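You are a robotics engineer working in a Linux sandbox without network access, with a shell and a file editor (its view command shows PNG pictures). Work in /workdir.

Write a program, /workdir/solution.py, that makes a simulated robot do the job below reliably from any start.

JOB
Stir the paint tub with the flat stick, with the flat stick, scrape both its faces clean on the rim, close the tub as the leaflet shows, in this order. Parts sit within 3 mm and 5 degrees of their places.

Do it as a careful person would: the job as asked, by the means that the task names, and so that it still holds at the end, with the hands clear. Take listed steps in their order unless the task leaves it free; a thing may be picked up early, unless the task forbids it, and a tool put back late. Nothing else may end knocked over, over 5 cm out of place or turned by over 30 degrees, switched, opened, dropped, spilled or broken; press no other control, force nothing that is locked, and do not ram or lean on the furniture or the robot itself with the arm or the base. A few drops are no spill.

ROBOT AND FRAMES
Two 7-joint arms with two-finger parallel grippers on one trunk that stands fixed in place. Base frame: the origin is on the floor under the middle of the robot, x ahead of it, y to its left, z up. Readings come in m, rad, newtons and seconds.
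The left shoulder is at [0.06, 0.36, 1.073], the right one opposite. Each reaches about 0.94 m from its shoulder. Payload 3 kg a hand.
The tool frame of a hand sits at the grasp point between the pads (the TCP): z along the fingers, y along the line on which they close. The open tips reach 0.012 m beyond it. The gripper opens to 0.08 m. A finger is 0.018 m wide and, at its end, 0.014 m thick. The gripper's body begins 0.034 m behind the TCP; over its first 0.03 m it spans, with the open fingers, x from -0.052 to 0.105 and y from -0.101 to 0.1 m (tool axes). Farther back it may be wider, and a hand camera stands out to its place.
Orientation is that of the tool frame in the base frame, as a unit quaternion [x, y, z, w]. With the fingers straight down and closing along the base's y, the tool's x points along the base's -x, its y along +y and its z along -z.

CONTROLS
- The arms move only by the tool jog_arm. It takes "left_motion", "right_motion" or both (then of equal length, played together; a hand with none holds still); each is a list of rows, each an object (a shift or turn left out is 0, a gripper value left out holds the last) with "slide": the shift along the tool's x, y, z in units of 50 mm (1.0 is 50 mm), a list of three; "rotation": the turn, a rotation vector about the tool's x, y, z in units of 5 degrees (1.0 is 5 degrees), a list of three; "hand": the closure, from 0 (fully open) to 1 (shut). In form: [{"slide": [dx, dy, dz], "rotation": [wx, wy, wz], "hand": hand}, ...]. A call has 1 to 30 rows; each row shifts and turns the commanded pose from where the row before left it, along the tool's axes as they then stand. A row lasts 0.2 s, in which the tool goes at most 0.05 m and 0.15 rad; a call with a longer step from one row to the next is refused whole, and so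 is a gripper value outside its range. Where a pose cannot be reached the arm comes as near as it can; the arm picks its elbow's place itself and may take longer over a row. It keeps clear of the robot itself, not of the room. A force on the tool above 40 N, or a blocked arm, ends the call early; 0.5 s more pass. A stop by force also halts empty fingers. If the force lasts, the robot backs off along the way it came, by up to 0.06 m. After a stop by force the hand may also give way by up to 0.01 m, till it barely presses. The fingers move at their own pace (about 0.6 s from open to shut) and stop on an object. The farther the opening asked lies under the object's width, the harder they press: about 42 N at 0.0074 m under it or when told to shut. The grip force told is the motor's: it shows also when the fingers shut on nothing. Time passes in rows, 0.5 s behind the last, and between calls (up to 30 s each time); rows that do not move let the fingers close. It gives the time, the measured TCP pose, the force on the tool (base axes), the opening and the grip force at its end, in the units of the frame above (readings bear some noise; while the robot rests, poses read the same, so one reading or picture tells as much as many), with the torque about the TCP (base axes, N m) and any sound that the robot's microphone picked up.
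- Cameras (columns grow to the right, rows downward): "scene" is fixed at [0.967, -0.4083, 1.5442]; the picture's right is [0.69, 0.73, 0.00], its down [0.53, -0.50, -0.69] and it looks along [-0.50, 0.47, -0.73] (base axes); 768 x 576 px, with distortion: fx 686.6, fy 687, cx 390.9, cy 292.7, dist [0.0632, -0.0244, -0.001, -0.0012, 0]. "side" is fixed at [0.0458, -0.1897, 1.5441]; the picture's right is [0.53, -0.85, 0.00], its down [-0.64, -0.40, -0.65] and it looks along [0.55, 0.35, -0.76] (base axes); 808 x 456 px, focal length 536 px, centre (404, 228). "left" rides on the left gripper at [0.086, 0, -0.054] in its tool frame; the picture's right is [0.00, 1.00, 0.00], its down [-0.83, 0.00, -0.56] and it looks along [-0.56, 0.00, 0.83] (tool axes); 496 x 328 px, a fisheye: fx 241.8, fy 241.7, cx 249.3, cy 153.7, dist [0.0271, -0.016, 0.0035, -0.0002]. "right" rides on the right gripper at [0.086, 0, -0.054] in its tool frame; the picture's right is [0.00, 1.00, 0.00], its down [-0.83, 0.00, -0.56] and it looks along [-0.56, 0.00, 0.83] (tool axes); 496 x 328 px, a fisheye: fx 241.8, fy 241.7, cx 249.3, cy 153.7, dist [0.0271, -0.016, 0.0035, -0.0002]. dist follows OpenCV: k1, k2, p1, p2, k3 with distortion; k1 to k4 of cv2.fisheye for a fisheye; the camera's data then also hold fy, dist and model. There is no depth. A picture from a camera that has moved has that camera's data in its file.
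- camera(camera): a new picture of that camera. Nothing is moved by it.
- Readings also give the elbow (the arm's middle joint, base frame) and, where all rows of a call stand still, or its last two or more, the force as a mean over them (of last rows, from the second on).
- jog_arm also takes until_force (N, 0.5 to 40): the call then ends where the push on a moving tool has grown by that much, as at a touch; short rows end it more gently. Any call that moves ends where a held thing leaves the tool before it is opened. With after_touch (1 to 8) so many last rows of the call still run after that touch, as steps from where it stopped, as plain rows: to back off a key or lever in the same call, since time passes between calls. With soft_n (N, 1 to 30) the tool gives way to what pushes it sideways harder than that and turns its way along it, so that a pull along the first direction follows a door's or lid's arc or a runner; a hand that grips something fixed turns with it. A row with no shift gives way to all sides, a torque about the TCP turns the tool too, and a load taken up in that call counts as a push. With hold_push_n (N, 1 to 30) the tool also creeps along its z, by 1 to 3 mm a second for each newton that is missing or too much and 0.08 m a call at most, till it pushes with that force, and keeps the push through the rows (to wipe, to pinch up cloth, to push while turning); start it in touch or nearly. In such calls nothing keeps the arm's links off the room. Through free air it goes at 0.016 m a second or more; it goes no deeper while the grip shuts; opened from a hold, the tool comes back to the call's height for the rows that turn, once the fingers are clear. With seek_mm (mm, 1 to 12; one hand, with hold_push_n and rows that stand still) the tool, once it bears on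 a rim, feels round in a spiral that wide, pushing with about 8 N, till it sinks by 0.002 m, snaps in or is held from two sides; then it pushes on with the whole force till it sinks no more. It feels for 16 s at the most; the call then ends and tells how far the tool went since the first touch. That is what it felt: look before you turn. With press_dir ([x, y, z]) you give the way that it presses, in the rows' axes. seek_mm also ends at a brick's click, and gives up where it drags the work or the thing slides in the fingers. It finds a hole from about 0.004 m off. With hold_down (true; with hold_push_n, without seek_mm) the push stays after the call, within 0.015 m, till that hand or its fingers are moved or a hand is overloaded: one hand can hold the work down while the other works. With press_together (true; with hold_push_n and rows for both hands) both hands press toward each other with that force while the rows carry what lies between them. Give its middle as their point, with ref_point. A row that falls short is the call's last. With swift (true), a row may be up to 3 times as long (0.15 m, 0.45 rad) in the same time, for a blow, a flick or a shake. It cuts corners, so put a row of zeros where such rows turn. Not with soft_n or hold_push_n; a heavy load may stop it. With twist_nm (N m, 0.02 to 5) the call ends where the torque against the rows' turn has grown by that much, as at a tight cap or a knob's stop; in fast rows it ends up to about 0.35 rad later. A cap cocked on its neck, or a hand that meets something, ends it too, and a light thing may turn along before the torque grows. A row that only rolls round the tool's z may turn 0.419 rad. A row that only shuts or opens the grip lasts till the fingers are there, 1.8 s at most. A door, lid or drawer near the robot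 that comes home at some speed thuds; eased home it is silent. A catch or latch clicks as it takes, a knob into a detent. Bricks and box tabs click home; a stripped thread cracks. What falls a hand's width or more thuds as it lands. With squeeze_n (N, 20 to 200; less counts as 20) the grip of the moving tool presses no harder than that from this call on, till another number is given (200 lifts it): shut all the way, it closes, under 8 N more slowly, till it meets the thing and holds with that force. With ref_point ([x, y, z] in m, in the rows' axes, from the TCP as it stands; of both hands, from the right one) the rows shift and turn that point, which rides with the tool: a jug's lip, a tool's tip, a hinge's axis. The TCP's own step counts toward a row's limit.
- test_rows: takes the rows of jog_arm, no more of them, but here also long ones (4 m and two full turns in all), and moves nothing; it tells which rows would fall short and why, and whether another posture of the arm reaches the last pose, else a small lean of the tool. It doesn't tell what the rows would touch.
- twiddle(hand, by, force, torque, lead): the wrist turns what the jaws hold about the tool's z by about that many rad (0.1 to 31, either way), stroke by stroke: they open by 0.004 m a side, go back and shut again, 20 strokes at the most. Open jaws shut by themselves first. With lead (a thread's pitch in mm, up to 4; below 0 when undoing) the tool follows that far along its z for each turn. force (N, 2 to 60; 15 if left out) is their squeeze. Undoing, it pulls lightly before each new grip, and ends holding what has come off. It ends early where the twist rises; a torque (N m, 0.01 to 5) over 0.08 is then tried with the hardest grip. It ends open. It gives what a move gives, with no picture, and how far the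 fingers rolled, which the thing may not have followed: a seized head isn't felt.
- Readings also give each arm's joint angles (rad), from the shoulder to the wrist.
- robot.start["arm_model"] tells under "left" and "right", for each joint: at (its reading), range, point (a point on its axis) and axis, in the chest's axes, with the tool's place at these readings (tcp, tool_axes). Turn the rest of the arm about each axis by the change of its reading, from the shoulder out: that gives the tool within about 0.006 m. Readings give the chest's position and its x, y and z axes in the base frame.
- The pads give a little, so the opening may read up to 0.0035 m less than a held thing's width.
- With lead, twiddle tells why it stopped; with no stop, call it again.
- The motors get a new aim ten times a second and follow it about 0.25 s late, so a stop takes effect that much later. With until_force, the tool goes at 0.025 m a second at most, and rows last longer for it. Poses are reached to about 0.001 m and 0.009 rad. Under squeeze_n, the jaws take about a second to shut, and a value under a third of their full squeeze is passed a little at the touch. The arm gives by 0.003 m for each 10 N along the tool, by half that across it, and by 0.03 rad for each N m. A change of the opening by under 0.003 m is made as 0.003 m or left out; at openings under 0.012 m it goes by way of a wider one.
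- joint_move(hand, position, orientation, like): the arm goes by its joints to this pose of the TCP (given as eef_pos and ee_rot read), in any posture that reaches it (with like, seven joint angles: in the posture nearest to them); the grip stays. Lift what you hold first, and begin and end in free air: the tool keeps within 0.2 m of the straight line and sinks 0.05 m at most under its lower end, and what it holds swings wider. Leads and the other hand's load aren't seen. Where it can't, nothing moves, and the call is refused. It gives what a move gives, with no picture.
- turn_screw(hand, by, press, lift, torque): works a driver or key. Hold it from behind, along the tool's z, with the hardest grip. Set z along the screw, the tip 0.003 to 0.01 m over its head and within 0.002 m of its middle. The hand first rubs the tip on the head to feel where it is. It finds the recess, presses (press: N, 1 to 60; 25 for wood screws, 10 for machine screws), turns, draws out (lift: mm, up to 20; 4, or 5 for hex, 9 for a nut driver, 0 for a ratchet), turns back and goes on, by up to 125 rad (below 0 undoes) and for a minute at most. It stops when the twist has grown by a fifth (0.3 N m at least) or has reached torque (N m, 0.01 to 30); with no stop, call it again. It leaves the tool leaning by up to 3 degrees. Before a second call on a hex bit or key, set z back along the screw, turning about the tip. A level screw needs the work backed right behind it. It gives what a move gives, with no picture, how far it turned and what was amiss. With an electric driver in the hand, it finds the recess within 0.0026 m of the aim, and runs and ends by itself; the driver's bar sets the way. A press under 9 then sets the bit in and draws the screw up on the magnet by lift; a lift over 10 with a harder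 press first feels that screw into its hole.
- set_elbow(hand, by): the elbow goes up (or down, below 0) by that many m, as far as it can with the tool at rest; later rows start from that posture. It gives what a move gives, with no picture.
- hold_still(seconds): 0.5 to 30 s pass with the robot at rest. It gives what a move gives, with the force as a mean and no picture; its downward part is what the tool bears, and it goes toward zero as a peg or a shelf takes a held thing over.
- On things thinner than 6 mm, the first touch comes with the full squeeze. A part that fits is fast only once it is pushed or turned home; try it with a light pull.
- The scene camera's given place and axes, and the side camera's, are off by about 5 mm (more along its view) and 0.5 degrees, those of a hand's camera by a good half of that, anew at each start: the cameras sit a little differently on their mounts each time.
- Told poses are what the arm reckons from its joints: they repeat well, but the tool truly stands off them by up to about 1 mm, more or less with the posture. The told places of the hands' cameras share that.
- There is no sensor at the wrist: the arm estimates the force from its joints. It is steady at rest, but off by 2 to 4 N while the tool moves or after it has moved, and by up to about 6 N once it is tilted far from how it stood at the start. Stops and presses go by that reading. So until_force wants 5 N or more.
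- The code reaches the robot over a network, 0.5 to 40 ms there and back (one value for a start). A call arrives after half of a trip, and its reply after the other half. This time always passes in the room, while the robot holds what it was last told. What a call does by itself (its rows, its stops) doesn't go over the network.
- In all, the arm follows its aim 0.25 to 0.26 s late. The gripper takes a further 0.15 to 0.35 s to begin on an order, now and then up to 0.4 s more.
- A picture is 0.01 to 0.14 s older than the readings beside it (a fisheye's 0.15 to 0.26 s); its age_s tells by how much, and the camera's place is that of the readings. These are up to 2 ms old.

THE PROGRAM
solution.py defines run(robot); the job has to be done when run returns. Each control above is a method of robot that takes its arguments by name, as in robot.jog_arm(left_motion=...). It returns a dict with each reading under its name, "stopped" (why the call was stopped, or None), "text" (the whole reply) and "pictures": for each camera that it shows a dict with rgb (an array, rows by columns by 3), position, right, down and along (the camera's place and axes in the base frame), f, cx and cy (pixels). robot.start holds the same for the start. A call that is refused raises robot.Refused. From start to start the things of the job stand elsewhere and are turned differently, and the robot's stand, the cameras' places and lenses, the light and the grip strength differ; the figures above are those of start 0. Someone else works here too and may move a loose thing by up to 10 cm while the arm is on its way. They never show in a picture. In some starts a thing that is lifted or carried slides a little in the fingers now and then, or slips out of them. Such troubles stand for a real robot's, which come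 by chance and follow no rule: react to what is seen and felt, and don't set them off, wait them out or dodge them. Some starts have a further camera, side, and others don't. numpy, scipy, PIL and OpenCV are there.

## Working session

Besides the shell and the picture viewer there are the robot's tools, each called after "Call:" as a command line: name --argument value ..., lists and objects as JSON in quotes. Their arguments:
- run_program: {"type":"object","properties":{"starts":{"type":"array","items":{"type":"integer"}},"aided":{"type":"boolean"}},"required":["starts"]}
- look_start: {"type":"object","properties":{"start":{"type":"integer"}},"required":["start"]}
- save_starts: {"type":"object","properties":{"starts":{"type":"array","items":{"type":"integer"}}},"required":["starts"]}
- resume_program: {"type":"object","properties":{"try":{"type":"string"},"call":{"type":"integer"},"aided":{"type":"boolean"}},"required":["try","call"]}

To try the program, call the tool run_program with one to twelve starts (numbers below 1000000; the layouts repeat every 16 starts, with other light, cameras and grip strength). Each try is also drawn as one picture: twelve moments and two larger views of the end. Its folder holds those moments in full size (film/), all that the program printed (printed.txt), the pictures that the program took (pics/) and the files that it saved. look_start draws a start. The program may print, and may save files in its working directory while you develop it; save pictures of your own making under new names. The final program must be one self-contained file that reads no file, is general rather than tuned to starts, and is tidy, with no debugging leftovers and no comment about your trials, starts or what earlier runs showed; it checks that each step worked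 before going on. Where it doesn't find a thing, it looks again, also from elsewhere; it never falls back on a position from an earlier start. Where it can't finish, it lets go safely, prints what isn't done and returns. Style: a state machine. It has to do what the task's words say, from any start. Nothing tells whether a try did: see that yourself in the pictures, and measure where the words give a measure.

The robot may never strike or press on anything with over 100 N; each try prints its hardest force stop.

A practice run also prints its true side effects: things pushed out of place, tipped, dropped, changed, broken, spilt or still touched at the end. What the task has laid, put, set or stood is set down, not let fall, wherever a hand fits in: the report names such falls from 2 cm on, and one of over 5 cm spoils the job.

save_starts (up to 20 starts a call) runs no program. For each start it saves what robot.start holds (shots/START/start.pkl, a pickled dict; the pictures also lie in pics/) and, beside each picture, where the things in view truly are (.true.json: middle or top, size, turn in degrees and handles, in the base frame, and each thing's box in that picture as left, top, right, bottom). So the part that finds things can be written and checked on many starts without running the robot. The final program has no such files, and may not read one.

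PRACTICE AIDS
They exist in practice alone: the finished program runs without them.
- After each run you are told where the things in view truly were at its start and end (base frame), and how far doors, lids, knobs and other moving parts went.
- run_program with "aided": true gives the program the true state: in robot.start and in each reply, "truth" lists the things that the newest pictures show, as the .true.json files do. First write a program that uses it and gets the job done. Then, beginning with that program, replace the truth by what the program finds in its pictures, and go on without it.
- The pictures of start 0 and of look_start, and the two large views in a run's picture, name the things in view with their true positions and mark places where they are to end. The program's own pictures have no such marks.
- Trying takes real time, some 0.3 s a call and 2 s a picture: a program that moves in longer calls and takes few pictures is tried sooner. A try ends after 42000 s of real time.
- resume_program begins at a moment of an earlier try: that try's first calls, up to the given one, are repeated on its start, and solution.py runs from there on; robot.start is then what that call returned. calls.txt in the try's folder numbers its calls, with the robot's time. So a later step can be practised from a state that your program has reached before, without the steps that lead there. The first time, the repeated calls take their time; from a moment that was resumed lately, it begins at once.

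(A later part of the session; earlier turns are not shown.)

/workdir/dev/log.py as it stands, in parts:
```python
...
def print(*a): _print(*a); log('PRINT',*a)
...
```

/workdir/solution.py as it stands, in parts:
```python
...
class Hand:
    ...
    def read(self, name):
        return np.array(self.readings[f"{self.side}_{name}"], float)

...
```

```bash
cd /workdir && cat src/*.py | cmp - solution.py && wc -l solution.py && python -c "import ast;ast.parse(open('solution.py').read());print('ok')" && grep -n "open(\|pickle\|np.load\|imread\|imwrite\|truth" solution.py | head
```

```text
2104 solution.py
ok
```

Call:
run_program --starts '[107,108,109,110,111,112,113,114,115,116,117,118]'

```text
start 107: the program ran to its end; ended at 839 s after 549 calls; force stops 0; side effects: none; picture: runs/040_start107/film.png
truly, at the start (base frame, m): flat stick middle [0.687, 0.104, 0.849], turned -64.0 degrees; paint tub middle [0.51, 0.018, 0.786], turned 0.0 degrees; purple ring middle [0.301, -0.042, 0.746], turned -152.0 degrees; sieve middle [0.77, 0.108, 0.755], turned 110.0 degrees; tub lid middle [0.658, -0.124, 0.76], turned 82.0 degrees; spout middle [0.559, 0.124, 0.756], turned 87.0 degrees; spout cap middle [0.622, 0.101, 0.748], turned 54.0 degrees; leaflet middle [0.484, 0.329, 0.873], turned 7.0 degrees; drip glass middle [0.694, 0.089, 0.79], turned 26.0 degrees; yellow ring middle [0.325, 0.133, 0.746], turned 0.0 degrees
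truly, at the end (base frame, m): flat stick middle [0.687, 0.104, 0.846], turned -63.0 degrees; paint tub middle [0.511, 0.019, 0.786], turned 1.0 degrees; purple ring middle [0.511, 0.019, 0.836], turned 176.0 degrees; sieve middle [0.511, 0.019, 0.852], turned 109.0 degrees; tub lid middle [0.511, 0.019, 0.839], turned 96.0 degrees; spout middle [0.511, 0.019, 0.873], turned -66.0 degrees; spout cap middle [0.511, 0.019, 0.894], turned 112.0 degrees
The paint is stirred, the stick is scraped and the tub is closed.

start 108: the program ran to its end; ended at 777 s after 509 calls; force stops 0; side effects: none; picture: runs/040_start108/film.png
truly, at the start (base frame, m): flat stick middle [0.531, 0.155, 0.849], turned -89.0 degrees; paint tub middle [0.51, 0.018, 0.786], turned 0.0 degrees; purple ring middle [0.402, 0.15, 0.746], turned 20.0 degrees; sieve middle [0.405, 0.037, 0.755], turned -106.0 degrees; tub lid middle [0.305, -0.044, 0.76], turned -1.0 degrees; spout middle [0.78, 0.045, 0.76], turned -32.0 degrees; spout cap middle [0.69, 0.062, 0.748], turned -165.0 degrees; leaflet middle [0.496, 0.338, 0.873], turned 6.0 degrees; drip glass middle [0.531, 0.138, 0.79], turned 1.0 degrees
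truly, at the end (base frame, m): flat stick middle [0.531, 0.155, 0.846], turned -90.0 degrees; paint tub middle [0.511, 0.018, 0.786], turned -1.0 degrees; purple ring middle [0.51, 0.017, 0.836], turned 9.0 degrees; sieve middle [0.511, 0.017, 0.852], turned -160.0 degrees; tub lid middle [0.511, 0.018, 0.839], turned -13.0 degrees; spout middle [0.511, 0.018, 0.873], turned 19.0 degrees; spout cap middle [0.511, 0.018, 0.894], turned -45.0 degrees
The paint is stirred, the stick is scraped and the tub is closed.

start 109: the program ran to its end; ended at 865 s after 575 calls; force stops 0; side effects: none; picture: runs/040_start109/film.png
truly, at the start (base frame, m): flat stick middle [0.832, 0.144, 0.849], turned -123.0 degrees; paint tub middle [0.66, 0.068, 0.786], turned 0.0 degrees; purple ring middle [0.554, 0.121, 0.746], turned -108.0 degrees; sieve middle [0.736, -0.098, 0.755], turned -30.0 degrees; tub lid middle [0.497, -0.074, 0.76], turned 130.0 degrees; spout middle [0.842, 0.02, 0.76], turned 36.0 degrees; spout cap middle [0.733, 0.163, 0.748], turned -138.0 degrees; leaflet middle [0.663, 0.347, 0.873], turned 6.0 degrees; yellow ring middle [0.475, 0.183, 0.746], turned 0.0 degrees; drip glass middle [0.822, 0.13, 0.79], turned -33.0 degrees; green ring middle [0.435, 0.103, 0.746], turned 0.0 degrees
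truly, at the end (base frame, m): flat stick middle [0.832, 0.144, 0.846], turned -124.0 degrees; paint tub middle [0.661, 0.068, 0.786], turned 0.0 degrees; purple ring middle [0.662, 0.068, 0.836], turned -122.0 degrees; sieve middle [0.662, 0.068, 0.852], turned -21.0 degrees; tub lid middle [0.661, 0.068, 0.839], turned 156.0 degrees; spout middle [0.661, 0.068, 0.873], turned 115.0 degrees; spout cap middle [0.661, 0.068, 0.894], turned 96.0 degrees
Trying again: the sieve is not where it was.
The paint is stirred, the stick is scraped and the tub is closed.

start 110: the program ran to its end; ended at 798 s after 523 calls; force stops 0; side effects: none; picture: runs/040_start110/film.png
truly, at the start (base frame, m): flat stick middle [0.789, -0.014, 0.849], turned -106.0 degrees; paint tub middle [0.61, 0.018, 0.786], turned 0.0 degrees; purple ring middle [0.609, -0.091, 0.746], turned -41.0 degrees; sieve middle [0.54, 0.14, 0.755], turned -167.0 degrees; tub lid middle [0.429, -0.098, 0.76], turned 145.0 degrees; spout middle [0.704, -0.089, 0.76], turned -75.0 degrees; spout cap middle [0.541, -0.109, 0.748], turned -155.0 degrees; leaflet middle [0.65, 0.322, 0.873], turned 2.0 degrees; drip glass middle [0.785, -0.031, 0.79], turned -16.0 degrees; yellow ring middle [0.425, 0.133, 0.746], turned 0.0 degrees
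truly, at the end (base frame, m): flat stick middle [0.79, -0.014, 0.845], turned -107.0 degrees; paint tub middle [0.611, 0.019, 0.786], turned 0.0 degrees; purple ring middle [0.611, 0.018, 0.836], turned -7.0 degrees; sieve middle [0.611, 0.02, 0.852], turned -177.0 degrees; tub lid middle [0.611, 0.019, 0.839], turned 139.0 degrees; spout middle [0.611, 0.019, 0.873], turned 180.0 degrees; spout cap middle [0.611, 0.019, 0.894], turned 120.0 degrees
Trying again: the lid is not where it was.
The paint is stirred, the stick is scraped and the tub is closed.

start 111: the program ran to its end; ended at 899 s after 605 calls; force stops 0; side effects: none; picture: runs/040_start111/film.png
truly, at the start (base frame, m): flat stick middle [0.773, 0.061, 0.849], turned -100.0 degrees; paint tub middle [0.61, 0.018, 0.786], turned 0.0 degrees; purple ring middle [0.676, -0.119, 0.746], turned -98.0 degrees; sieve middle [0.504, 0.026, 0.755], turned -5.0 degrees; tub lid middle [0.425, -0.095, 0.76], turned -127.0 degrees; spout middle [0.655, 0.142, 0.76], turned -153.0 degrees; spout cap middle [0.532, 0.128, 0.748], turned 121.0 degrees; leaflet middle [0.656, 0.319, 0.873], turned 5.0 degrees; drip glass middle [0.77, 0.044, 0.79], turned -10.0 degrees
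truly, at the end (base frame, m): flat stick middle [0.774, 0.061, 0.848], turned -99.0 degrees; paint tub middle [0.61, 0.018, 0.786], turned 0.0 degrees; purple ring middle [0.61, 0.019, 0.836], turned -95.0 degrees; sieve middle [0.61, 0.019, 0.852], turned 25.0 degrees; tub lid middle [0.61, 0.018, 0.839], turned -103.0 degrees; spout middle [0.61, 0.018, 0.873], turned -113.0 degrees; spout cap middle [0.61, 0.018, 0.894], turned -60.0 degrees
Trying again: the purple ring is not seen where it was.
The paint is stirred, the stick is scraped and the tub is closed.

start 112: the program ran to its end; ended at 839 s after 545 calls; force stops 0; side effects: none; picture: runs/040_start112/film.png
truly, at the start (base frame, m): flat stick middle [0.682, 0.089, 0.849], turned -80.0 degrees; paint tub middle [0.56, 0.018, 0.786], turned 0.0 degrees; purple ring middle [0.409, 0.037, 0.746], turned 7.0 degrees; sieve middle [0.513, 0.142, 0.755], turned -89.0 degrees; tub lid middle [0.416, -0.095, 0.76], turned 171.0 degrees; spout middle [0.774, -0.024, 0.76], turned -125.0 degrees; spout cap middle [0.708, -0.084, 0.748], turned 80.0 degrees; leaflet middle [0.516, 0.347, 0.873], turned -9.0 degrees; drip glass middle [0.685, 0.072, 0.79], turned 10.0 degrees; yellow ring middle [0.375, 0.133, 0.746], turned 0.0 degrees; green ring middle [0.335, 0.053, 0.746], turned 0.0 degrees
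truly, at the end (base frame, m): flat stick middle [0.682, 0.089, 0.846], turned -81.0 degrees; paint tub middle [0.561, 0.017, 0.786], turned -1.0 degrees; purple ring middle [0.56, 0.018, 0.836], turned 2.0 degrees; sieve middle [0.561, 0.017, 0.852], turned -98.0 degrees; tub lid middle [0.561, 0.017, 0.839], turned 175.0 degrees; spout middle [0.561, 0.017, 0.873], turned -105.0 degrees; spout cap middle [0.561, 0.017, 0.894], turned -135.0 degrees
The paint is stirred, the stick is scraped and the tub is closed.

start 113: the program ran to its end; ended at 669 s after 446 calls; force stops 0; side effects: none; picture: runs/040_start113/film.png
truly, at the start (base frame, m): flat stick middle [0.61, 0.157, 0.849], turned -89.0 degrees; paint tub middle [0.51, 0.018, 0.786], turned 0.0 degrees; purple ring middle [0.426, 0.146, 0.746], turned 44.0 degrees; sieve middle [0.66, -0.087, 0.755], turned -91.0 degrees; tub lid middle [0.349, -0.099, 0.76], turned -83.0 degrees; spout middle [0.807, -0.066, 0.76], turned 177.0 degrees; spout cap middle [0.773, 0.062, 0.748], turned 60.0 degrees; leaflet middle [0.451, 0.318, 0.873], turned 5.0 degrees; drip glass middle [0.61, 0.14, 0.79], turned 1.0 degrees
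truly, at the end (base frame, m): flat stick middle [0.608, 0.157, 0.845], turned -82.0 degrees; paint tub middle [0.51, 0.017, 0.786], turned 0.0 degrees; purple ring middle [0.51, 0.017, 0.836], turned 24.0 degrees; sieve middle [0.509, 0.018, 0.852], turned -73.0 degrees; tub lid middle [0.51, 0.017, 0.839], turned -46.0 degrees; spout middle [0.51, 0.017, 0.873], turned -75.0 degrees; spout cap middle [0.51, 0.017, 0.894], turned -150.0 degrees
The paint is stirred, the stick is scraped and the tub is closed.

start 114: the program ran to its end; ended at 827 s after 529 calls; force stops 0; side effects: none; picture: runs/040_start114/film.png
truly, at the start (base frame, m): flat stick middle [0.797, 0.105, 0.849], turned -73.0 degrees; paint tub middle [0.66, 0.068, 0.786], turned 0.0 degrees; purple ring middle [0.779, -0.059, 0.746], turned 153.0 degrees; sieve middle [0.667, -0.057, 0.755], turned -94.0 degrees; tub lid middle [0.466, -0.066, 0.76], turned 112.0 degrees; spout middle [0.511, 0.087, 0.76], turned 61.0 degrees; spout cap middle [0.545, 0.163, 0.748], turned -99.0 degrees; leaflet middle [0.674, 0.381, 0.873], turned 12.0 degrees; yellow ring middle [0.475, 0.183, 0.746], turned 0.0 degrees; green ring middle [0.435, 0.103, 0.746], turned 0.0 degrees
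truly, at the end (base frame, m): flat stick middle [0.797, 0.105, 0.846], turned -71.0 degrees; paint tub middle [0.661, 0.067, 0.786], turned 0.0 degrees; purple ring middle [0.661, 0.067, 0.836], turned 168.0 degrees; sieve middle [0.661, 0.067, 0.852], turned -79.0 degrees; tub lid middle [0.661, 0.067, 0.839], turned 127.0 degrees; spout middle [0.661, 0.067, 0.873], turned 111.0 degrees; spout cap middle [0.661, 0.067, 0.894], turned 97.0 degrees
The paint is stirred, the stick is scraped and the tub is closed.

start 115: the program ran to its end; ended at 880 s after 593 calls; force stops 0; side effects: none; picture: runs/040_start115/film.png
truly, at the start (base frame, m): flat stick middle [0.681, 0.022, 0.849], turned -122.0 degrees; paint tub middle [0.51, 0.018, 0.786], turned 0.0 degrees; purple ring middle [0.617, 0.128, 0.746], turned 34.0 degrees; sieve middle [0.808, 0.065, 0.755], turned -97.0 degrees; tub lid middle [0.342, -0.081, 0.76], turned 127.0 degrees; spout middle [0.543, -0.126, 0.76], turned 156.0 degrees; spout cap middle [0.729, -0.057, 0.748], turned -135.0 degrees; leaflet middle [0.458, 0.345, 0.873], turned -5.0 degrees; drip glass middle [0.672, 0.007, 0.79], turned -32.0 degrees
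truly, at the end (base frame, m): flat stick middle [0.681, 0.022, 0.846], turned -122.0 degrees; paint tub middle [0.51, 0.018, 0.786], turned -1.0 degrees; purple ring middle [0.51, 0.018, 0.836], turned 37.0 degrees; sieve middle [0.511, 0.018, 0.852], turned -91.0 degrees; tub lid middle [0.51, 0.018, 0.839], turned 155.0 degrees; spout middle [0.51, 0.018, 0.873], turned 100.0 degrees; spout cap middle [0.51, 0.018, 0.894], turned -8.0 degrees
Trying again: the cap is not seen where it was.
The paint is stirred, the stick is scraped and the tub is closed.

start 116: the program ran to its end; ended at 869 s after 567 calls; force stops 0; side effects: none; picture: runs/040_start116/film.png
truly, at the start (base frame, m): flat stick middle [0.793, 0.121, 0.849], turned -89.0 degrees; paint tub middle [0.61, 0.118, 0.786], turned 0.0 degrees; purple ring middle [0.549, 0.231, 0.746], turned 130.0 degrees; sieve middle [0.615, 0.002, 0.755], turned -155.0 degrees; tub lid middle [0.415, -0.008, 0.76], turned -122.0 degrees; spout middle [0.81, 0.01, 0.76], turned -135.0 degrees; spout cap middle [0.575, -0.062, 0.748], turned -178.0 degrees; leaflet middle [0.591, 0.434, 0.873], turned 1.0 degrees; yellow ring middle [0.425, 0.233, 0.746], turned 0.0 degrees; drip glass middle [0.793, 0.104, 0.79], turned 1.0 degrees; green ring middle [0.385, 0.153, 0.746], turned 0.0 degrees
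truly, at the end (base frame, m): flat stick middle [0.794, 0.122, 0.849], turned -88.0 degrees; paint tub middle [0.611, 0.118, 0.786], turned 0.0 degrees; purple ring middle [0.61, 0.118, 0.836], turned 129.0 degrees; sieve middle [0.611, 0.119, 0.852], turned -142.0 degrees; tub lid middle [0.611, 0.118, 0.839], turned -129.0 degrees; spout middle [0.611, 0.118, 0.873], turned -165.0 degrees; spout cap middle [0.611, 0.118, 0.894], turned 107.0 degrees
Trying again: the lid is not where it was.
The paint is stirred, the stick is scraped and the tub is closed.

start 117: the program ran to its end; ended at 826 s after 551 calls; force stops 0; side effects: none; picture: runs/040_start117/film.png
truly, at the start (base frame, m): flat stick middle [0.647, -0.044, 0.849], turned -93.0 degrees; paint tub middle [0.51, 0.018, 0.786], turned 0.0 degrees; purple ring middle [0.389, -0.043, 0.746], turned 96.0 degrees; sieve middle [0.735, 0.012, 0.755], turned 51.0 degrees; tub lid middle [0.529, -0.123, 0.76], turned 87.0 degrees; spout middle [0.816, -0.049, 0.76], turned -123.0 degrees; spout cap middle [0.428, 0.114, 0.748], turned 17.0 degrees; leaflet middle [0.558, 0.335, 0.873], turned 15.0 degrees; drip glass middle [0.646, -0.062, 0.79], turned -3.0 degrees
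truly, at the end (base frame, m): flat stick middle [0.647, -0.044, 0.847], turned -90.0 degrees; paint tub middle [0.509, 0.017, 0.786], turned 1.0 degrees; purple ring middle [0.509, 0.017, 0.836], turned 112.0 degrees; sieve middle [0.509, 0.017, 0.852], turned 47.0 degrees; tub lid middle [0.509, 0.017, 0.839], turned 90.0 degrees; spout middle [0.509, 0.017, 0.873], turned -105.0 degrees; spout cap middle [0.509, 0.017, 0.894], turned 117.0 degrees
The paint is stirred, the stick is scraped and the tub is closed.

start 118: the program ran to its end; ended at 851 s after 562 calls; force stops 0; side effects: none; picture: runs/040_start118/film.png
truly, at the start (base frame, m): flat stick middle [0.785, 0.066, 0.849], turned -84.0 degrees; paint tub middle [0.61, 0.018, 0.786], turned 0.0 degrees; purple ring middle [0.473, 0.012, 0.746], turned -171.0 degrees; sieve middle [0.549, 0.163, 0.755], turned -96.0 degrees; tub lid middle [0.563, -0.122, 0.76], turned -63.0 degrees; spout middle [0.778, -0.113, 0.76], turned 31.0 degrees; spout cap middle [0.775, 0.164, 0.748], turned 142.0 degrees; leaflet middle [0.564, 0.309, 0.873], turned 2.0 degrees; yellow ring middle [0.425, 0.133, 0.746], turned 0.0 degrees
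truly, at the end (base frame, m): flat stick middle [0.785, 0.066, 0.846], turned -84.0 degrees; paint tub middle [0.611, 0.018, 0.786], turned 2.0 degrees; purple ring middle [0.611, 0.018, 0.836], turned -159.0 degrees; sieve middle [0.611, 0.018, 0.852], turned -109.0 degrees; tub lid middle [0.611, 0.018, 0.839], turned -62.0 degrees; spout middle [0.611, 0.018, 0.873], turned 115.0 degrees; spout cap middle [0.611, 0.018, 0.894], turned 94.0 degrees
The paint is stirred, the stick is scraped and the tub is closed.
```

View /workdir/runs/040_start109/film.png

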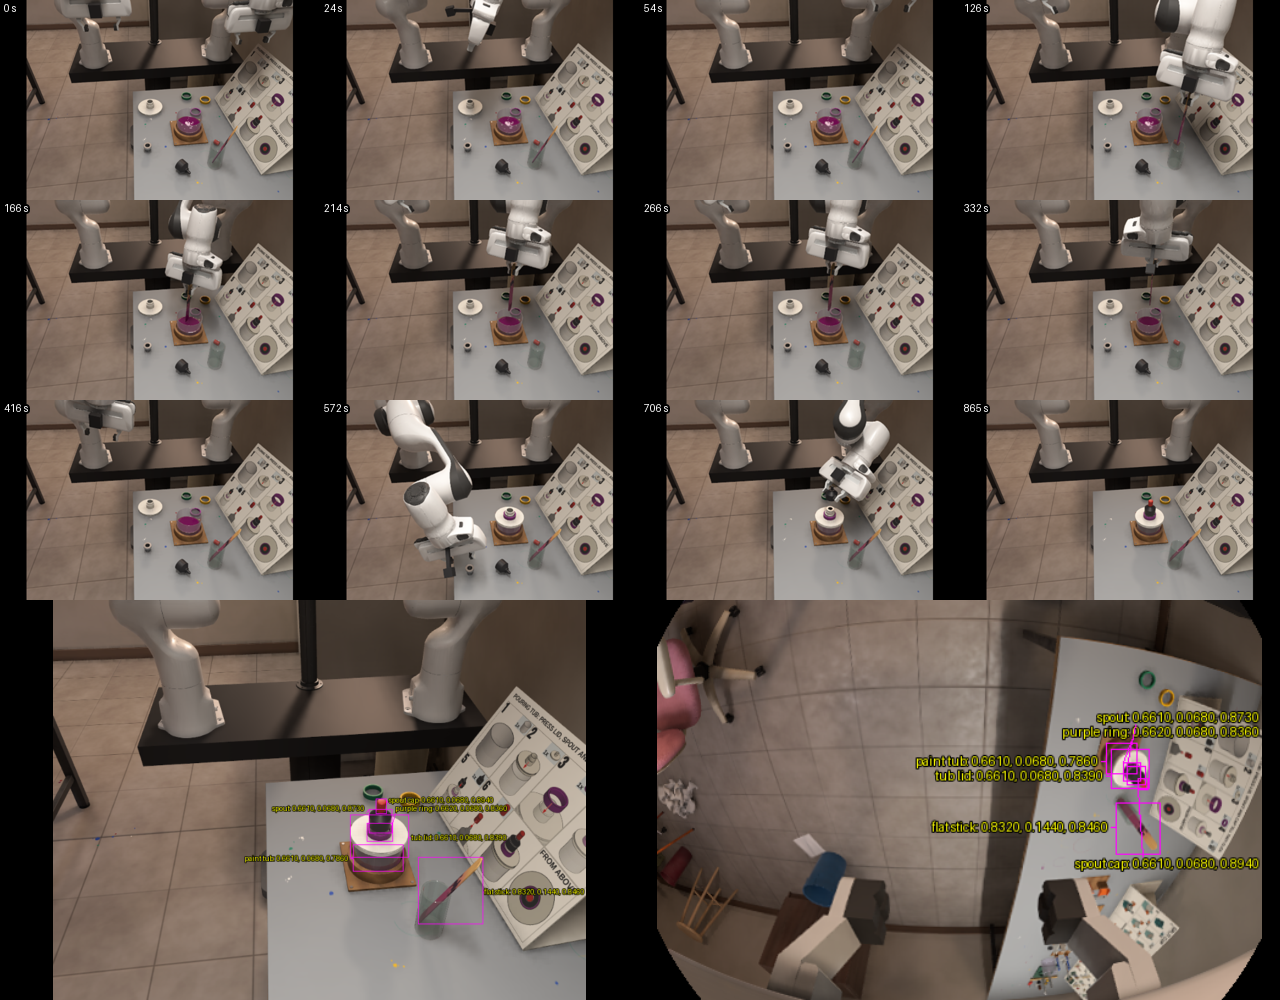

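View /workdir/runs/040_start113/film.png

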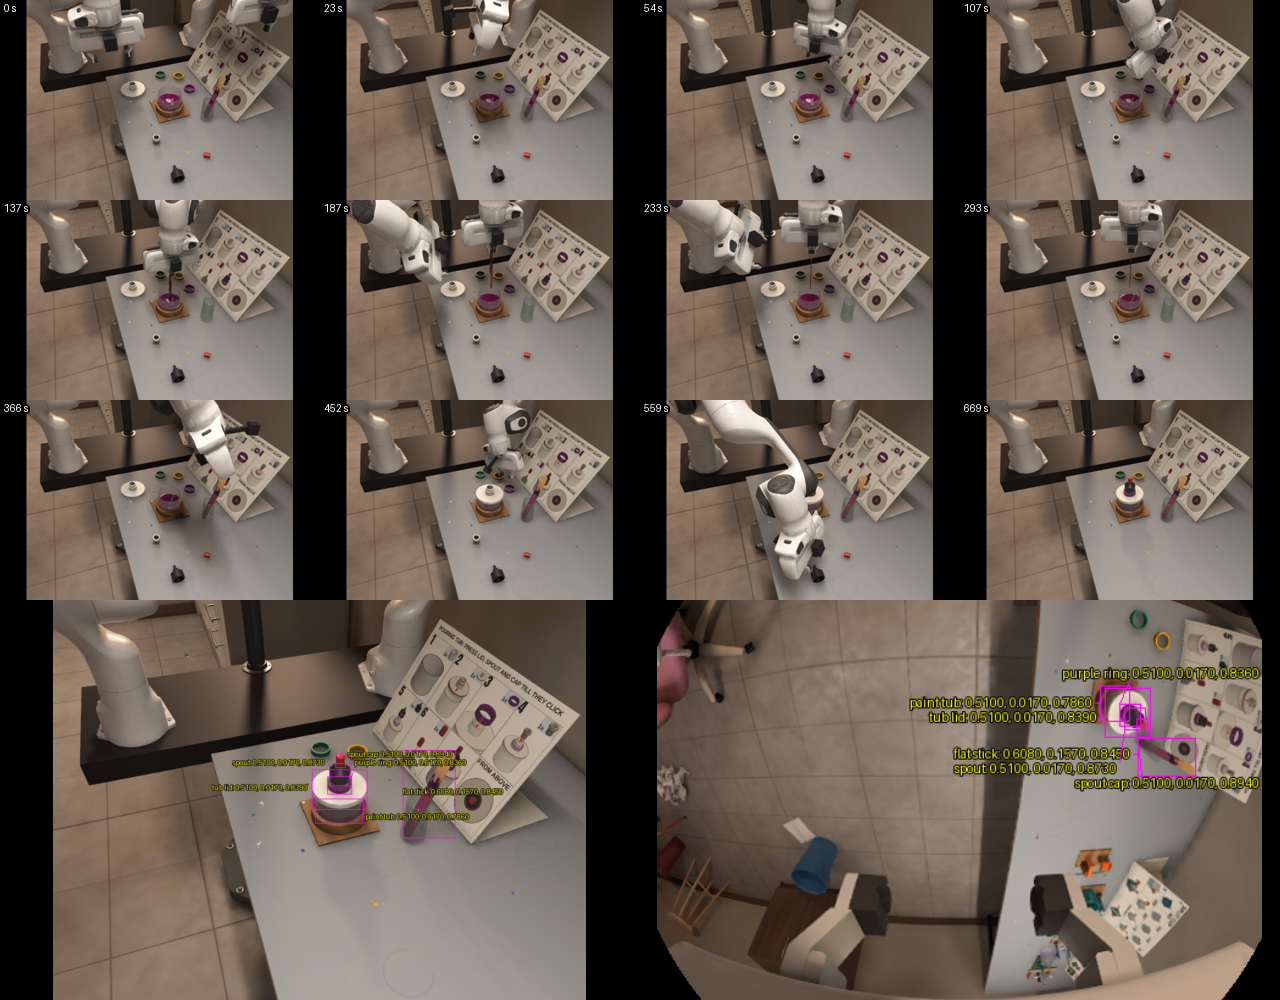

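```bash
cd /workdir && ls runs/040_start109 runs/040_start109/film && ls runs/040_start109/pics | wc -l && head -30 runs/040_start109/calls.txt && ls src && wc -l src/*
```

```text
runs/040_start109:
calls.txt
film
film.png
pics
printed.txt
solution.py

runs/040_start109/film:
00_0s.png
01_24s.png
02_54s.png
03_126s.png
04_166s.png
05_214s.png
06_266s.png
07_332s.png
08_416s.png
09_572s.png
10_706s.png
11_865s.png
242
1 1.9 s joint_move
2 4.3 s joint_move
3 6.0 s joint_move
4 7.6 s joint_move
5 8.6 s hold_still
6 8.7 s camera
7 10.2 s joint_move
8 11.2 s hold_still
9 11.2 s camera
10 12.8 s joint_move
11 13.8 s hold_still
12 13.9 s camera
13 15.7 s joint_move
14 17.4 s joint_move
15 19.9 s joint_move
16 21.0 s hold_still
17 21.0 s camera
18 23.6 s joint_move
19 24.6 s hold_still
20 24.6 s camera
21 26.1 s joint_move
22 27.1 s hold_still
23 27.1 s camera
24 36.2 s joint_move
25 37.2 s hold_still
26 37.2 s camera
27 40.5 s joint_move
28 41.6 s hold_still
29 41.6 s camera
30 44.7 s joint_move
10_base.py
20_arm.py
25_shapes.py
30_camera.py
40_world.py
50_hand.py
60_fit.py
62_find.py
65_sight.py
70_plan.py
80_job.py
   117 src/10_base.py
   114 src/20_arm.py
   203 src/25_shapes.py
    70 src/30_camera.py
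    80 src/40_world.py
   262 src/50_hand.py
   115 src/60_fit.py
   186 src/62_find.py
   259 src/65_sight.py
   286 src/70_plan.py
   412 src/80_job.py
  2104 total
```

```bash
cd /workdir && cat src/10_base.py && cat src/80_job.py | sed -n 1,215p
```

```text
"""Stirs the paint, scrapes the stick clean on the tub's rim and closes the tub as the leaflet shows.

The hands' cameras find every thing by matching its outline. One hand stirs, scrapes and stands the stick back in
its glass while the other watches. Then the lid, the ring of the leaflet's colour, the sieve, the spout and the cap
are fitted in turn. Job, at the end of this file, is the state machine; each step is checked by sight, touch or
sound, and one that did not work is tried again after a new look.
"""

import contextlib
import functools
import itertools
import math
from collections import namedtuple

import cv2
import numpy as np
from scipy import ndimage
from scipy.optimize import least_squares
from scipy.spatial.transform import Rotation

# ---------------------------------------------------------------- geometry

X, Y, Z = np.eye(3)
DEG = math.pi / 180


def unit(v):
    v = np.asarray(v, float)
    return v / np.maximum(np.linalg.norm(v, axis=-1, keepdims=True), 1e-12)


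def norm(v):
    return float(np.linalg.norm(v))


def rot(v):
    return Rotation.from_rotvec(np.reshape(v, (-1, 3))).as_matrix().reshape(np.shape(v) + (3,))


def rotvec(R):
    return Rotation.from_matrix(R).as_rotvec()


def angle(a, b):
    return math.acos(np.clip(unit(a) @ unit(b), -1, 1))


def heading(a):
    return np.stack([np.cos(a), np.sin(a), np.zeros_like(a)], -1)


def pose(p=(0, 0, 0), R=np.eye(3)):
    T = np.zeros(np.broadcast_shapes(np.shape(p)[:-1], np.shape(R)[:-2]) + (4, 4))
    T[..., :3, :3], T[..., :3, 3], T[..., 3, 3] = R, p, 1
    return T


def frame(p, z, y=None):
    """The pose at p with this z axis and a y axis as near to y as may be."""
    z = unit(z)
    if y is None:
        y = Y if abs(z[1]) < 0.9 else X
    y = unit(y - z * (y @ z))
    return pose(p, np.column_stack([np.cross(y, z), y, z]))


def spin(v):
    return pose(R=rot(v))


def shifted(T, d):
    T = T.copy()
    T[..., :3, 3] += d
    return T


def inv(T):
    return np.linalg.inv(T)


def apply(T, points):
    return points @ np.swapaxes(T[..., :3, :3], -1, -2) + T[..., None, :3, 3]


def between(A, B, s):
    """The pose at the fraction s of the straight way from A to B."""
    turn = rotvec(A[:3, :3].T @ B[:3, :3])
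    return pose(A[:3, 3] + s * (B[:3, 3] - A[:3, 3]), A[:3, :3] @ rot(turn * s))


def apart(A, B):
    """Distance and angle between two poses."""
    return norm(B[:3, 3] - A[:3, 3]), norm(rotvec(A[:3, :3].T @ B[:3, :3]))


def divide(way, step, turn):
    """The poses after the first along a polyline of poses, at most step and turn apart."""
    out = []
    for A, B in zip(way, way[1:]):
        d, a = apart(A, B)
        n = max(1, math.ceil(max(d / step, a / turn)))
        out += [between(A, B, (i + 1) / n) for i in range(n)]
    return out


class Trouble(Exception):
    """A step did not work out; the state machine looks again and retries."""


class OutOfReach(Trouble):
    """No arm can get to a place."""


class Missing(Trouble):
    """A thing is not where it was last seen."""


# ---------------------------------------------------------------- the job

STIR, SCRAPE, PUT_BACK = "stir the paint", "scrape the stick", "put the stick back"
RAKE = "push the next part to where a hand can take it"
STIR_TURNS = 14
# The long strokes dip the stick's tip again, so short ones follow.
STROKES = [(face, length) for length in (LONG_STROKE, SHORT_STROKE, SHORT_STROKE) for face in (1, -1)]
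TRIES_A_STEP = 8


class Job:
    """The state machine. Each state is a method that gives the next state, or None at the end."""

    def __init__(self, robot):
        self.world = World()
        readings = dict(robot.start)
        self.hands = [Hand(robot, side, self.world, readings) for side in ("left", "right")]
        self.hands[0].other, self.hands[1].other = self.hands[::-1]
        self.sight = Sight(self.world, self.hands)
        self.todo = [STIR, SCRAPE, PUT_BACK, *PARTS]
        self.surveyed = False
        self.hand = self.hands[0]
        self.strokes = []
        self.handy = self.taken_from = self.stick_home = None
        self.missing = False
        self.tries = 0

    def run(self):
        state = self.survey
        while state:
            try:
                state = state()
            except Trouble as trouble:
                print(f"Trying again: {trouble}.")
                self.tries += 1
                self.missing |= isinstance(trouble, Missing)
                state = self.recover if self.tries < TRIES_A_STEP else self.give_up

    def done(self):
        self.todo.pop(0)
        self.tries = 0
        return self.decide

    def again(self):
        self.tries += 1
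        return self.decide if self.tries < TRIES_A_STEP else self.give_up

    def fitted(self):
        name = self.todo[0]
        self.world.things[name] = seat_of(self.world, name)
        self.world.stack.append(name)
        return self.done()

    # -- states: choosing

    def survey(self):
        for hand in self.hands:
            hand.park()
        self.todo[self.todo.index("ring")] = self.sight.survey()
        self.surveyed = True
        return self.take_stick

    def decide(self):
        if not self.surveyed:
            return self.survey
        if not self.todo:
            return self.finish
        if not self.hand.load:
            return self.review
        if self.missing:
            return self.find_vessels
        if self.hand.load == "stick":
            states = {STIR: self.stir, SCRAPE: self.scrape, PUT_BACK: self.put_stick_back, RAKE: self.rake}
            return states.get(self.todo[0], self.end_raking)
        return self.lay_part if self.handy else self.fit_part

    def review(self):
        lost = self.sight.review()
        self.missing = False
        if self.todo[0] == PUT_BACK and "stick" not in lost and self.world.stick_stands_in(self.world.things["glass"]):
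            self.done()
        return self.take_stick if self.todo[0] in (STIR, SCRAPE, PUT_BACK, RAKE) else self.take_part

    def find_vessels(self):
        aim, posture = self.hand.aim, self.hand.joints
        self.sight.review(VESSELS)
        self.missing = False
        self.hand.travel(aim, posture)
        return self.decide

    # -- states: the stick

    def take_stick(self):
        self.sight.inspect_stick()
        S = self.world.things["stick"]
        if self.stick_home is None:
            self.stick_home = shifted(S, -self.world.things["glass"][:3, 3])
        with self.world.supposing("stick", None):
            take, S = plan_stick(self.world, self.hands, S, self.stick_home)
        self.world.things["stick"] = S
        self.grasp("stick", take, 0.002)
        if self.todo[0] == PUT_BACK:  # It has fallen into the paint again.
            self.todo.insert(0, SCRAPE)
        self.strokes = list(STROKES)
        self.carry(*out_of_vessel(self.world, self.hand.held)[1:], step=0.012)
        return self.decide

    def stir(self):
        self.show_stick()
        if self.grip_height() > min(STICK_GRIP + 0.011 + 0.004 * self.tries, STICK_LAST_GRIP):
            return self.grip_anew
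        yaw = self.swing_stick(stick_work(self.world, 0))
        self.sight.find_again(self.hand, "tub")
        middle, circle = over_tub(self.world, yaw, STIR_CLEARANCE), stir_circle(self.world, yaw, 14)
        if self.hand.feel(middle @ inv(self.hand.in_hand), 8, 0.005):
            raise Missing("the stick met something on its way into the paint")
        self.carry(*circle * STIR_TURNS, middle, step=0.03)
        self.carry(over_tub(self.world, yaw), step=0.012)
        if pale_share(self.world, self.hand.look()) > 0.02:
            raise Trouble("the paint is not even yet")
        return self.done()

    def scrape(self):
        if not self.strokes:
            return self.check_stick
        face, length = self.strokes[0]
        self.show_stick()
        if self.grip_height() > STICK_LAST_GRIP:
            return self.grip_anew
        yaw = self.swing_stick(stick_work(self.world, face))
        self.sight.find_again(self.hand, "tub")
        inside, near, against, past, away = stroke(self.world, yaw, face, length)
        self.carry(inside, step=0.012)
        if self.hand.feel(near @ inv(self.hand.in_hand), 10, 0.005):
            raise Missing("the stick met something on its way into the tub")
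        self.carry(against, past, away, step=0.006)
        self.strokes.pop(0)
        self.carry(over_tub(self.world, yaw))
        return self.scrape

    def check_stick(self):
        if any(wet_share(self.show_stick((face,)), self.hand.held) > 0.2 for face in (1, -1)):
            self.strokes = list(STROKES)
            raise Trouble("the stick is not clean yet")
        return self.done()

    def grip_anew(self):
        self.stand_stick_in_glass()
        return self.again()

    def put_stick_back(self):
        self.stand_stick_in_glass()
        return self.review

    # -- states: the parts

    def take_part(self):
        name = self.todo[0]
        self.sight.inspect_part(name)
        P = self.world.things[name]
        with self.world.supposing(name, None):
            take, self.handy = plan_take(self.world, self.hands, name, P)
        if not take:
            self.todo.insert(0, RAKE)
            return self.take_stick
        self.grasp(name, take, part_of(name).width)
        self.hand.glide(shifted(self.hand.pose, LIFT + take.aside), step=0.015)
        return self.decide

    def rake(self):
        self.todo.remove(RAKE)
        hand, name = self.hand, self.todo[0]
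        self.sight.watch_stick(hand)
        P = self.sight.last_seen(name)
        with self.world.supposing(name, None):
            (over, first, last, away), posture = plan_raking(self.world, hand, name, P)
        hand.travel(over @ inv(hand.in_hand), posture)
        if not hand.feel(first @ inv(hand.in_hand), 6, 0.005):
            hand.feel(last @ inv(hand.in_hand), 6, 0.003)
        self.carry(shifted(hand.held, (away - last)[:3, 3]), step=0.012)
        return self.again()

    def end_raking(self):
        over_glass = np.array([into_glass(self.world, self.stick_home, yaw)[0] for yaw in AROUND])
        if not self.hand.go(over_glass @ inv(self.hand.in_hand)):
            raise Trouble("no clear way back to the glass")
        return self.put_stick_back

    def lay_part(self):
        hand, name = self.hand, self.hand.load
        self.sight.check_part(hand)
        cost, place, posture = plan_laying(hand, name, hand.in_hand, self.handy)
        if not np.isfinite(cost):
            self.handy = None
            raise Trouble(f"no place to lay the {name} down")
        hand.travel(shifted(place @ inv(hand.in_hand), LIFT), posture)
        self.carry(shifted(place, 0.025 * Z), step=0.015)
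        hand.feel(shifted(place @ inv(hand.in_hand), -0.002 * Z), 5, 0.002)
        self.release(hand.grip + JAW_ROOM)
        self.handy = None
        return self.again()

    def fit_part(self):
        hand, name = self.hand, self.hand.load
        self.sight.check_part(hand)
        cost, seat, posture = plan_fitting(hand, name, hand.in_hand)
        if np.isfinite(cost):
            hand.travel(shifted(seat @ inv(hand.in_hand), LIFT), posture)
            seat = self.line_up(seat)
            hand.clicked = False
            if self.lower(seat):
                if part_of(name).clicks:
                    self.press()
                self.release(hand.grip + JAW_ROOM)
                return self.check_fit
```

```bash
cd /workdir && cat src/80_job.py | sed -n 215,412p
```

```text
                return self.check_fit
        if self.tries % 2 or not np.isfinite(cost):
            self.handy = [*handy_places(self.world, self.hands, name, self.taken_from), (5.0, self.taken_from)]
        raise Trouble(f"the {name} does not go in from this grasp")

    def check_fit(self):
        name = self.todo[0]
        if self.hand.clicked:
            return self.fitted()
        if not self.sight.sits(self.hand, name, seat_of(self.world, name)):
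            raise Trouble(f"the {name} does not sit in its place")
        return self.push_home if part_of(name).clicks else self.fitted()

    def push_home(self):
        hand, name = self.hand, self.todo[0]
        height, radius = PROFILES[name][-1]
        over = frame(seat_of(self.world, name)[:3, 3] + (height + FINGERTIP + 0.03) * Z, -Z)
        hand.jaws(radius if name in RIMS else 0)
        if not hand.go(turned(over, 30)):
            raise Trouble(f"the {hand.side} hand cannot get over the {name}")
        if not hand.feel(shifted(hand.aim, -0.038 * Z), 8, 0.003):
            raise Trouble(f"the {name} is not on the tub")
        self.press()
        hand.glide(hand.aim @ BACK, step=0.012)
        if not hand.clicked:
            raise Trouble(f"the {name} does not click home")
        return self.fitted()

    # -- states: trouble and the end

    def recover(self):
        hand = self.hand
        if hand.load and not hand.holds():
            hand.load = self.handy = None
        self.retreat()
        return self.decide

    def finish(self):
        for hand in self.hands:
            hand.park()
        print("The paint is stirred, the stick is scraped and the tub is closed.")

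    def give_up(self):
        print("Not done:", ", ".join(f"fit the {step}" if kind_of(step) in PARTS else step for step in self.todo))
        for move in (self.retreat, self.put_away, self.set_down, *(hand.park for hand in self.hands)):
            with contextlib.suppress(Trouble):
                move()

    # -- shared moves

    def carry(self, *places, step=0.025):
        """Moves the held thing through these poses."""
        self.hand.glide(*(np.array(places) @ inv(self.hand.in_hand)), step=step)

    def grasp(self, name, take, width):
        hand = self.hand = take.hand
        hand.other.park()
        hand.jaws(take.opening)
        hand.unmet.append(self.world.things[name] @ take.grasp)
        hand.travel(shifted(self.world.things[name] @ take.grasp @ BACK, take.aside), take.posture)
        for left in (0.5, 0):
            self.sight.find_again(hand, name)
            G = self.world.things[name] @ take.grasp
            goal = between(G, shifted(G @ BACK, take.aside), left)
            touched = hand.feel(goal, 8, 0.005)
            if apart(hand.pose, goal)[0] > (0.003 if touched else 0.005):
                raise Trouble(f"the {hand.side} hand met something on its way to the {name}")
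        hand.settle(G)
        hand.jaws(0)
        if not 0.4 * width < hand.width < width + 0.012:
            hand.jaws(take.opening)
            raise Trouble(f"the {hand.side} hand did not get the {name}")
        hand.unmet.pop()
        hand.load, hand.grip, hand.opening, hand.in_hand = name, hand.width, hand.width, inv(take.grasp)
        self.taken_from = self.world.things.pop(name)

    def release(self, opening):
        hand = self.hand
        self.world.things[hand.load] = self.hand.held
        hand.load = None
        hand.jaws(opening)
        hand.glide(hand.aim @ BACK, step=0.012)

    def retreat(self):
        """Gets the working hand clear of things, as far as the arm can, and the other hand out of its way."""
        hand = self.hand
        for each in self.hands:
            each.aim = each.pose
        if hand.load:
            clear = TABLE + (0.118 if hand.load == "stick" else 0.19)
            engaged = any(norm((self.world.things[name] - hand.held)[:2, 3]) < 0.06 for name in VESSELS)
            up = Z if engaged else hand.way_up(hand.joints)
            hand.send([shifted(hand.pose, max(clear - hand.held[2, 3], 0) * up)], 0.012)
            hand.other.park()
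        elif self.world.gap(place_balls(hand.pose, finger_balls(hand.width))) < 0.06:
            hand.jaws(min(max(hand.opening, hand.width + JAW_ROOM), OPEN))
            hand.send([hand.pose @ BACK], 0.012)
            hand.call("hold_still", seconds=3)

    def put_away(self):
        """Brings what the hand holds to the glass, or to a free spot on the table, turned as it is."""
        hand = self.hand
        if hand.load == "stick":
            self.stand_stick_in_glass()
        elif hand.load:
            spots = np.array([[*spot, TABLE + 0.1] for spot in free_spots(self.world)]).reshape(-1, 3)
            hand.go(pose(spots, hand.pose[:3, :3]))

    def set_down(self):
        hand = self.hand
        if hand.load:
            hand.feel(shifted(hand.pose, (TABLE - hand.pose[2, 3]) * Z), 6, 0.005)
            self.release(hand.grip + JAW_ROOM)

    def grip_height(self):
        return inv(self.hand.in_hand)[2, 3]

    def swing_stick(self, work, turns=SWINGS):
        """Brings the stick, upright, to where the work begins, by the easiest of the turns. Gives its yaw."""
        now = self.hand.held
        cost, yaw = plan_swing(self.hand, self.hand.in_hand, [now], self.hand.joints, work, turns)
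        if not np.isfinite(cost):
            raise OutOfReach("the stick cannot be worked from this grasp")
        self.carry(*swing(now, work(yaw)[0], (yaw_of(now), yaw)))
        return yaw

    def show_stick(self, faces=(1, -1)):
        """Turns the stick over the tub till the other hand sees one of these faces. Gives the picture."""
        hand, asides = self.hand, [0, 30, -30, 60, -60]
        while not (views := self.sight.watch_stick(hand, faces)):
            if not asides:
                raise Trouble("the other hand gets no view of the stick")
            toward = rot(Z * asides.pop(0) * DEG) @ unit((hand.other.pose - hand.held)[:3, 3] * (X + Y))
            facing = np.max([face * heading(yaw_of(hand.held) + SWINGS + math.pi / 2) @ toward for face in faces], 0)
            with contextlib.suppress(OutOfReach):
                self.swing_stick(lambda yaw: [over_tub(self.world, yaw, 0.14)], SWINGS[facing > 0.95])
        return views[0]

    def stand_stick_in_glass(self):
        hand, way_in = self.hand, functools.partial(into_glass, self.world, self.stick_home)
        try:
            yaw = self.swing_stick(way_in, yaw_of(self.stick_home) - yaw_of(hand.held) + np.arange(-2, 3) * math.pi)
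        except OutOfReach:
            yaw = self.swing_stick(way_in)
        self.sight.watch_stick(hand)
        self.sight.find_again(hand, "glass")
        way = way_in(yaw)
        self.carry(way[0], step=0.012)
        if hand.feel(way[1] @ inv(hand.in_hand), 7, 0.005):
            raise Missing("the stick met something on its way into the glass")
        hand.feel(way[2] @ inv(hand.in_hand), 7, 0.005)
        self.release(STICK_OPENING)

    def line_up(self, seat):
        """Brings the held part to just over its seat, looking at both on the way. Gives the seat as found."""
        hand, part, seen = self.hand, part_of(self.hand.load), False
        for _ in range(4):
            seen |= self.sight.find_seat(hand, part.support)
            seat = pose(seat_of(self.world, hand.load)[:3, 3], seat[:3, :3])
            hover = shifted(seat, (part.entry + 0.006) * Z)
            error = apart(hand.held, hover)[0]
            self.carry(hover, step=0.012)
            hand.settle(hover @ inv(hand.in_hand))
            if error < 0.001:
                break
        if not seen:
            self.sight.miss("tub")
        return seat

    def lower(self, seat):
        """Lets the held part down, feeling for the way in where it comes to rest too high. Tells whether it went in."""
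        hand, part = self.hand, part_of(self.hand.load)

        def height():
            return hand.held[2, 3] - seat[2, 3]

        if not hand.feel(shifted(hand.aim, -(height() + 0.007) * Z), 8, 0.003):
            raise Missing(f"the {part.support} is not under the {hand.load}")
        if height() > 0.003 and not hand.clicked:
            hand.jog([{}] * 5, hold_push_n=8, seek_mm=4, press_dir=(hand.aim[:3, :3].T @ -Z).tolist())
            hand.aim = hand.pose
            hand.feel(shifted(hand.aim, -(height() + 0.003) * Z), 8, 0.003)
        return hand.clicked or height() < min(part.entry - 0.005, 0.01)

    def press(self):
        """Pushes straight down, harder and harder, till there is a click."""
        hand = self.hand
        unloaded = hand.read("force")[2]
        for _ in range(14):
            if hand.clicked or hand.read("force")[2] - unloaded > 32:
                break
            if hand.send([shifted(hand.aim, -0.002 * Z)], 0.001)["stopped"]:
                break
        hand.send([shifted(hand.pose, -0.001 * Z)], 0.004)


def run(robot):
    Job(robot).run()
```

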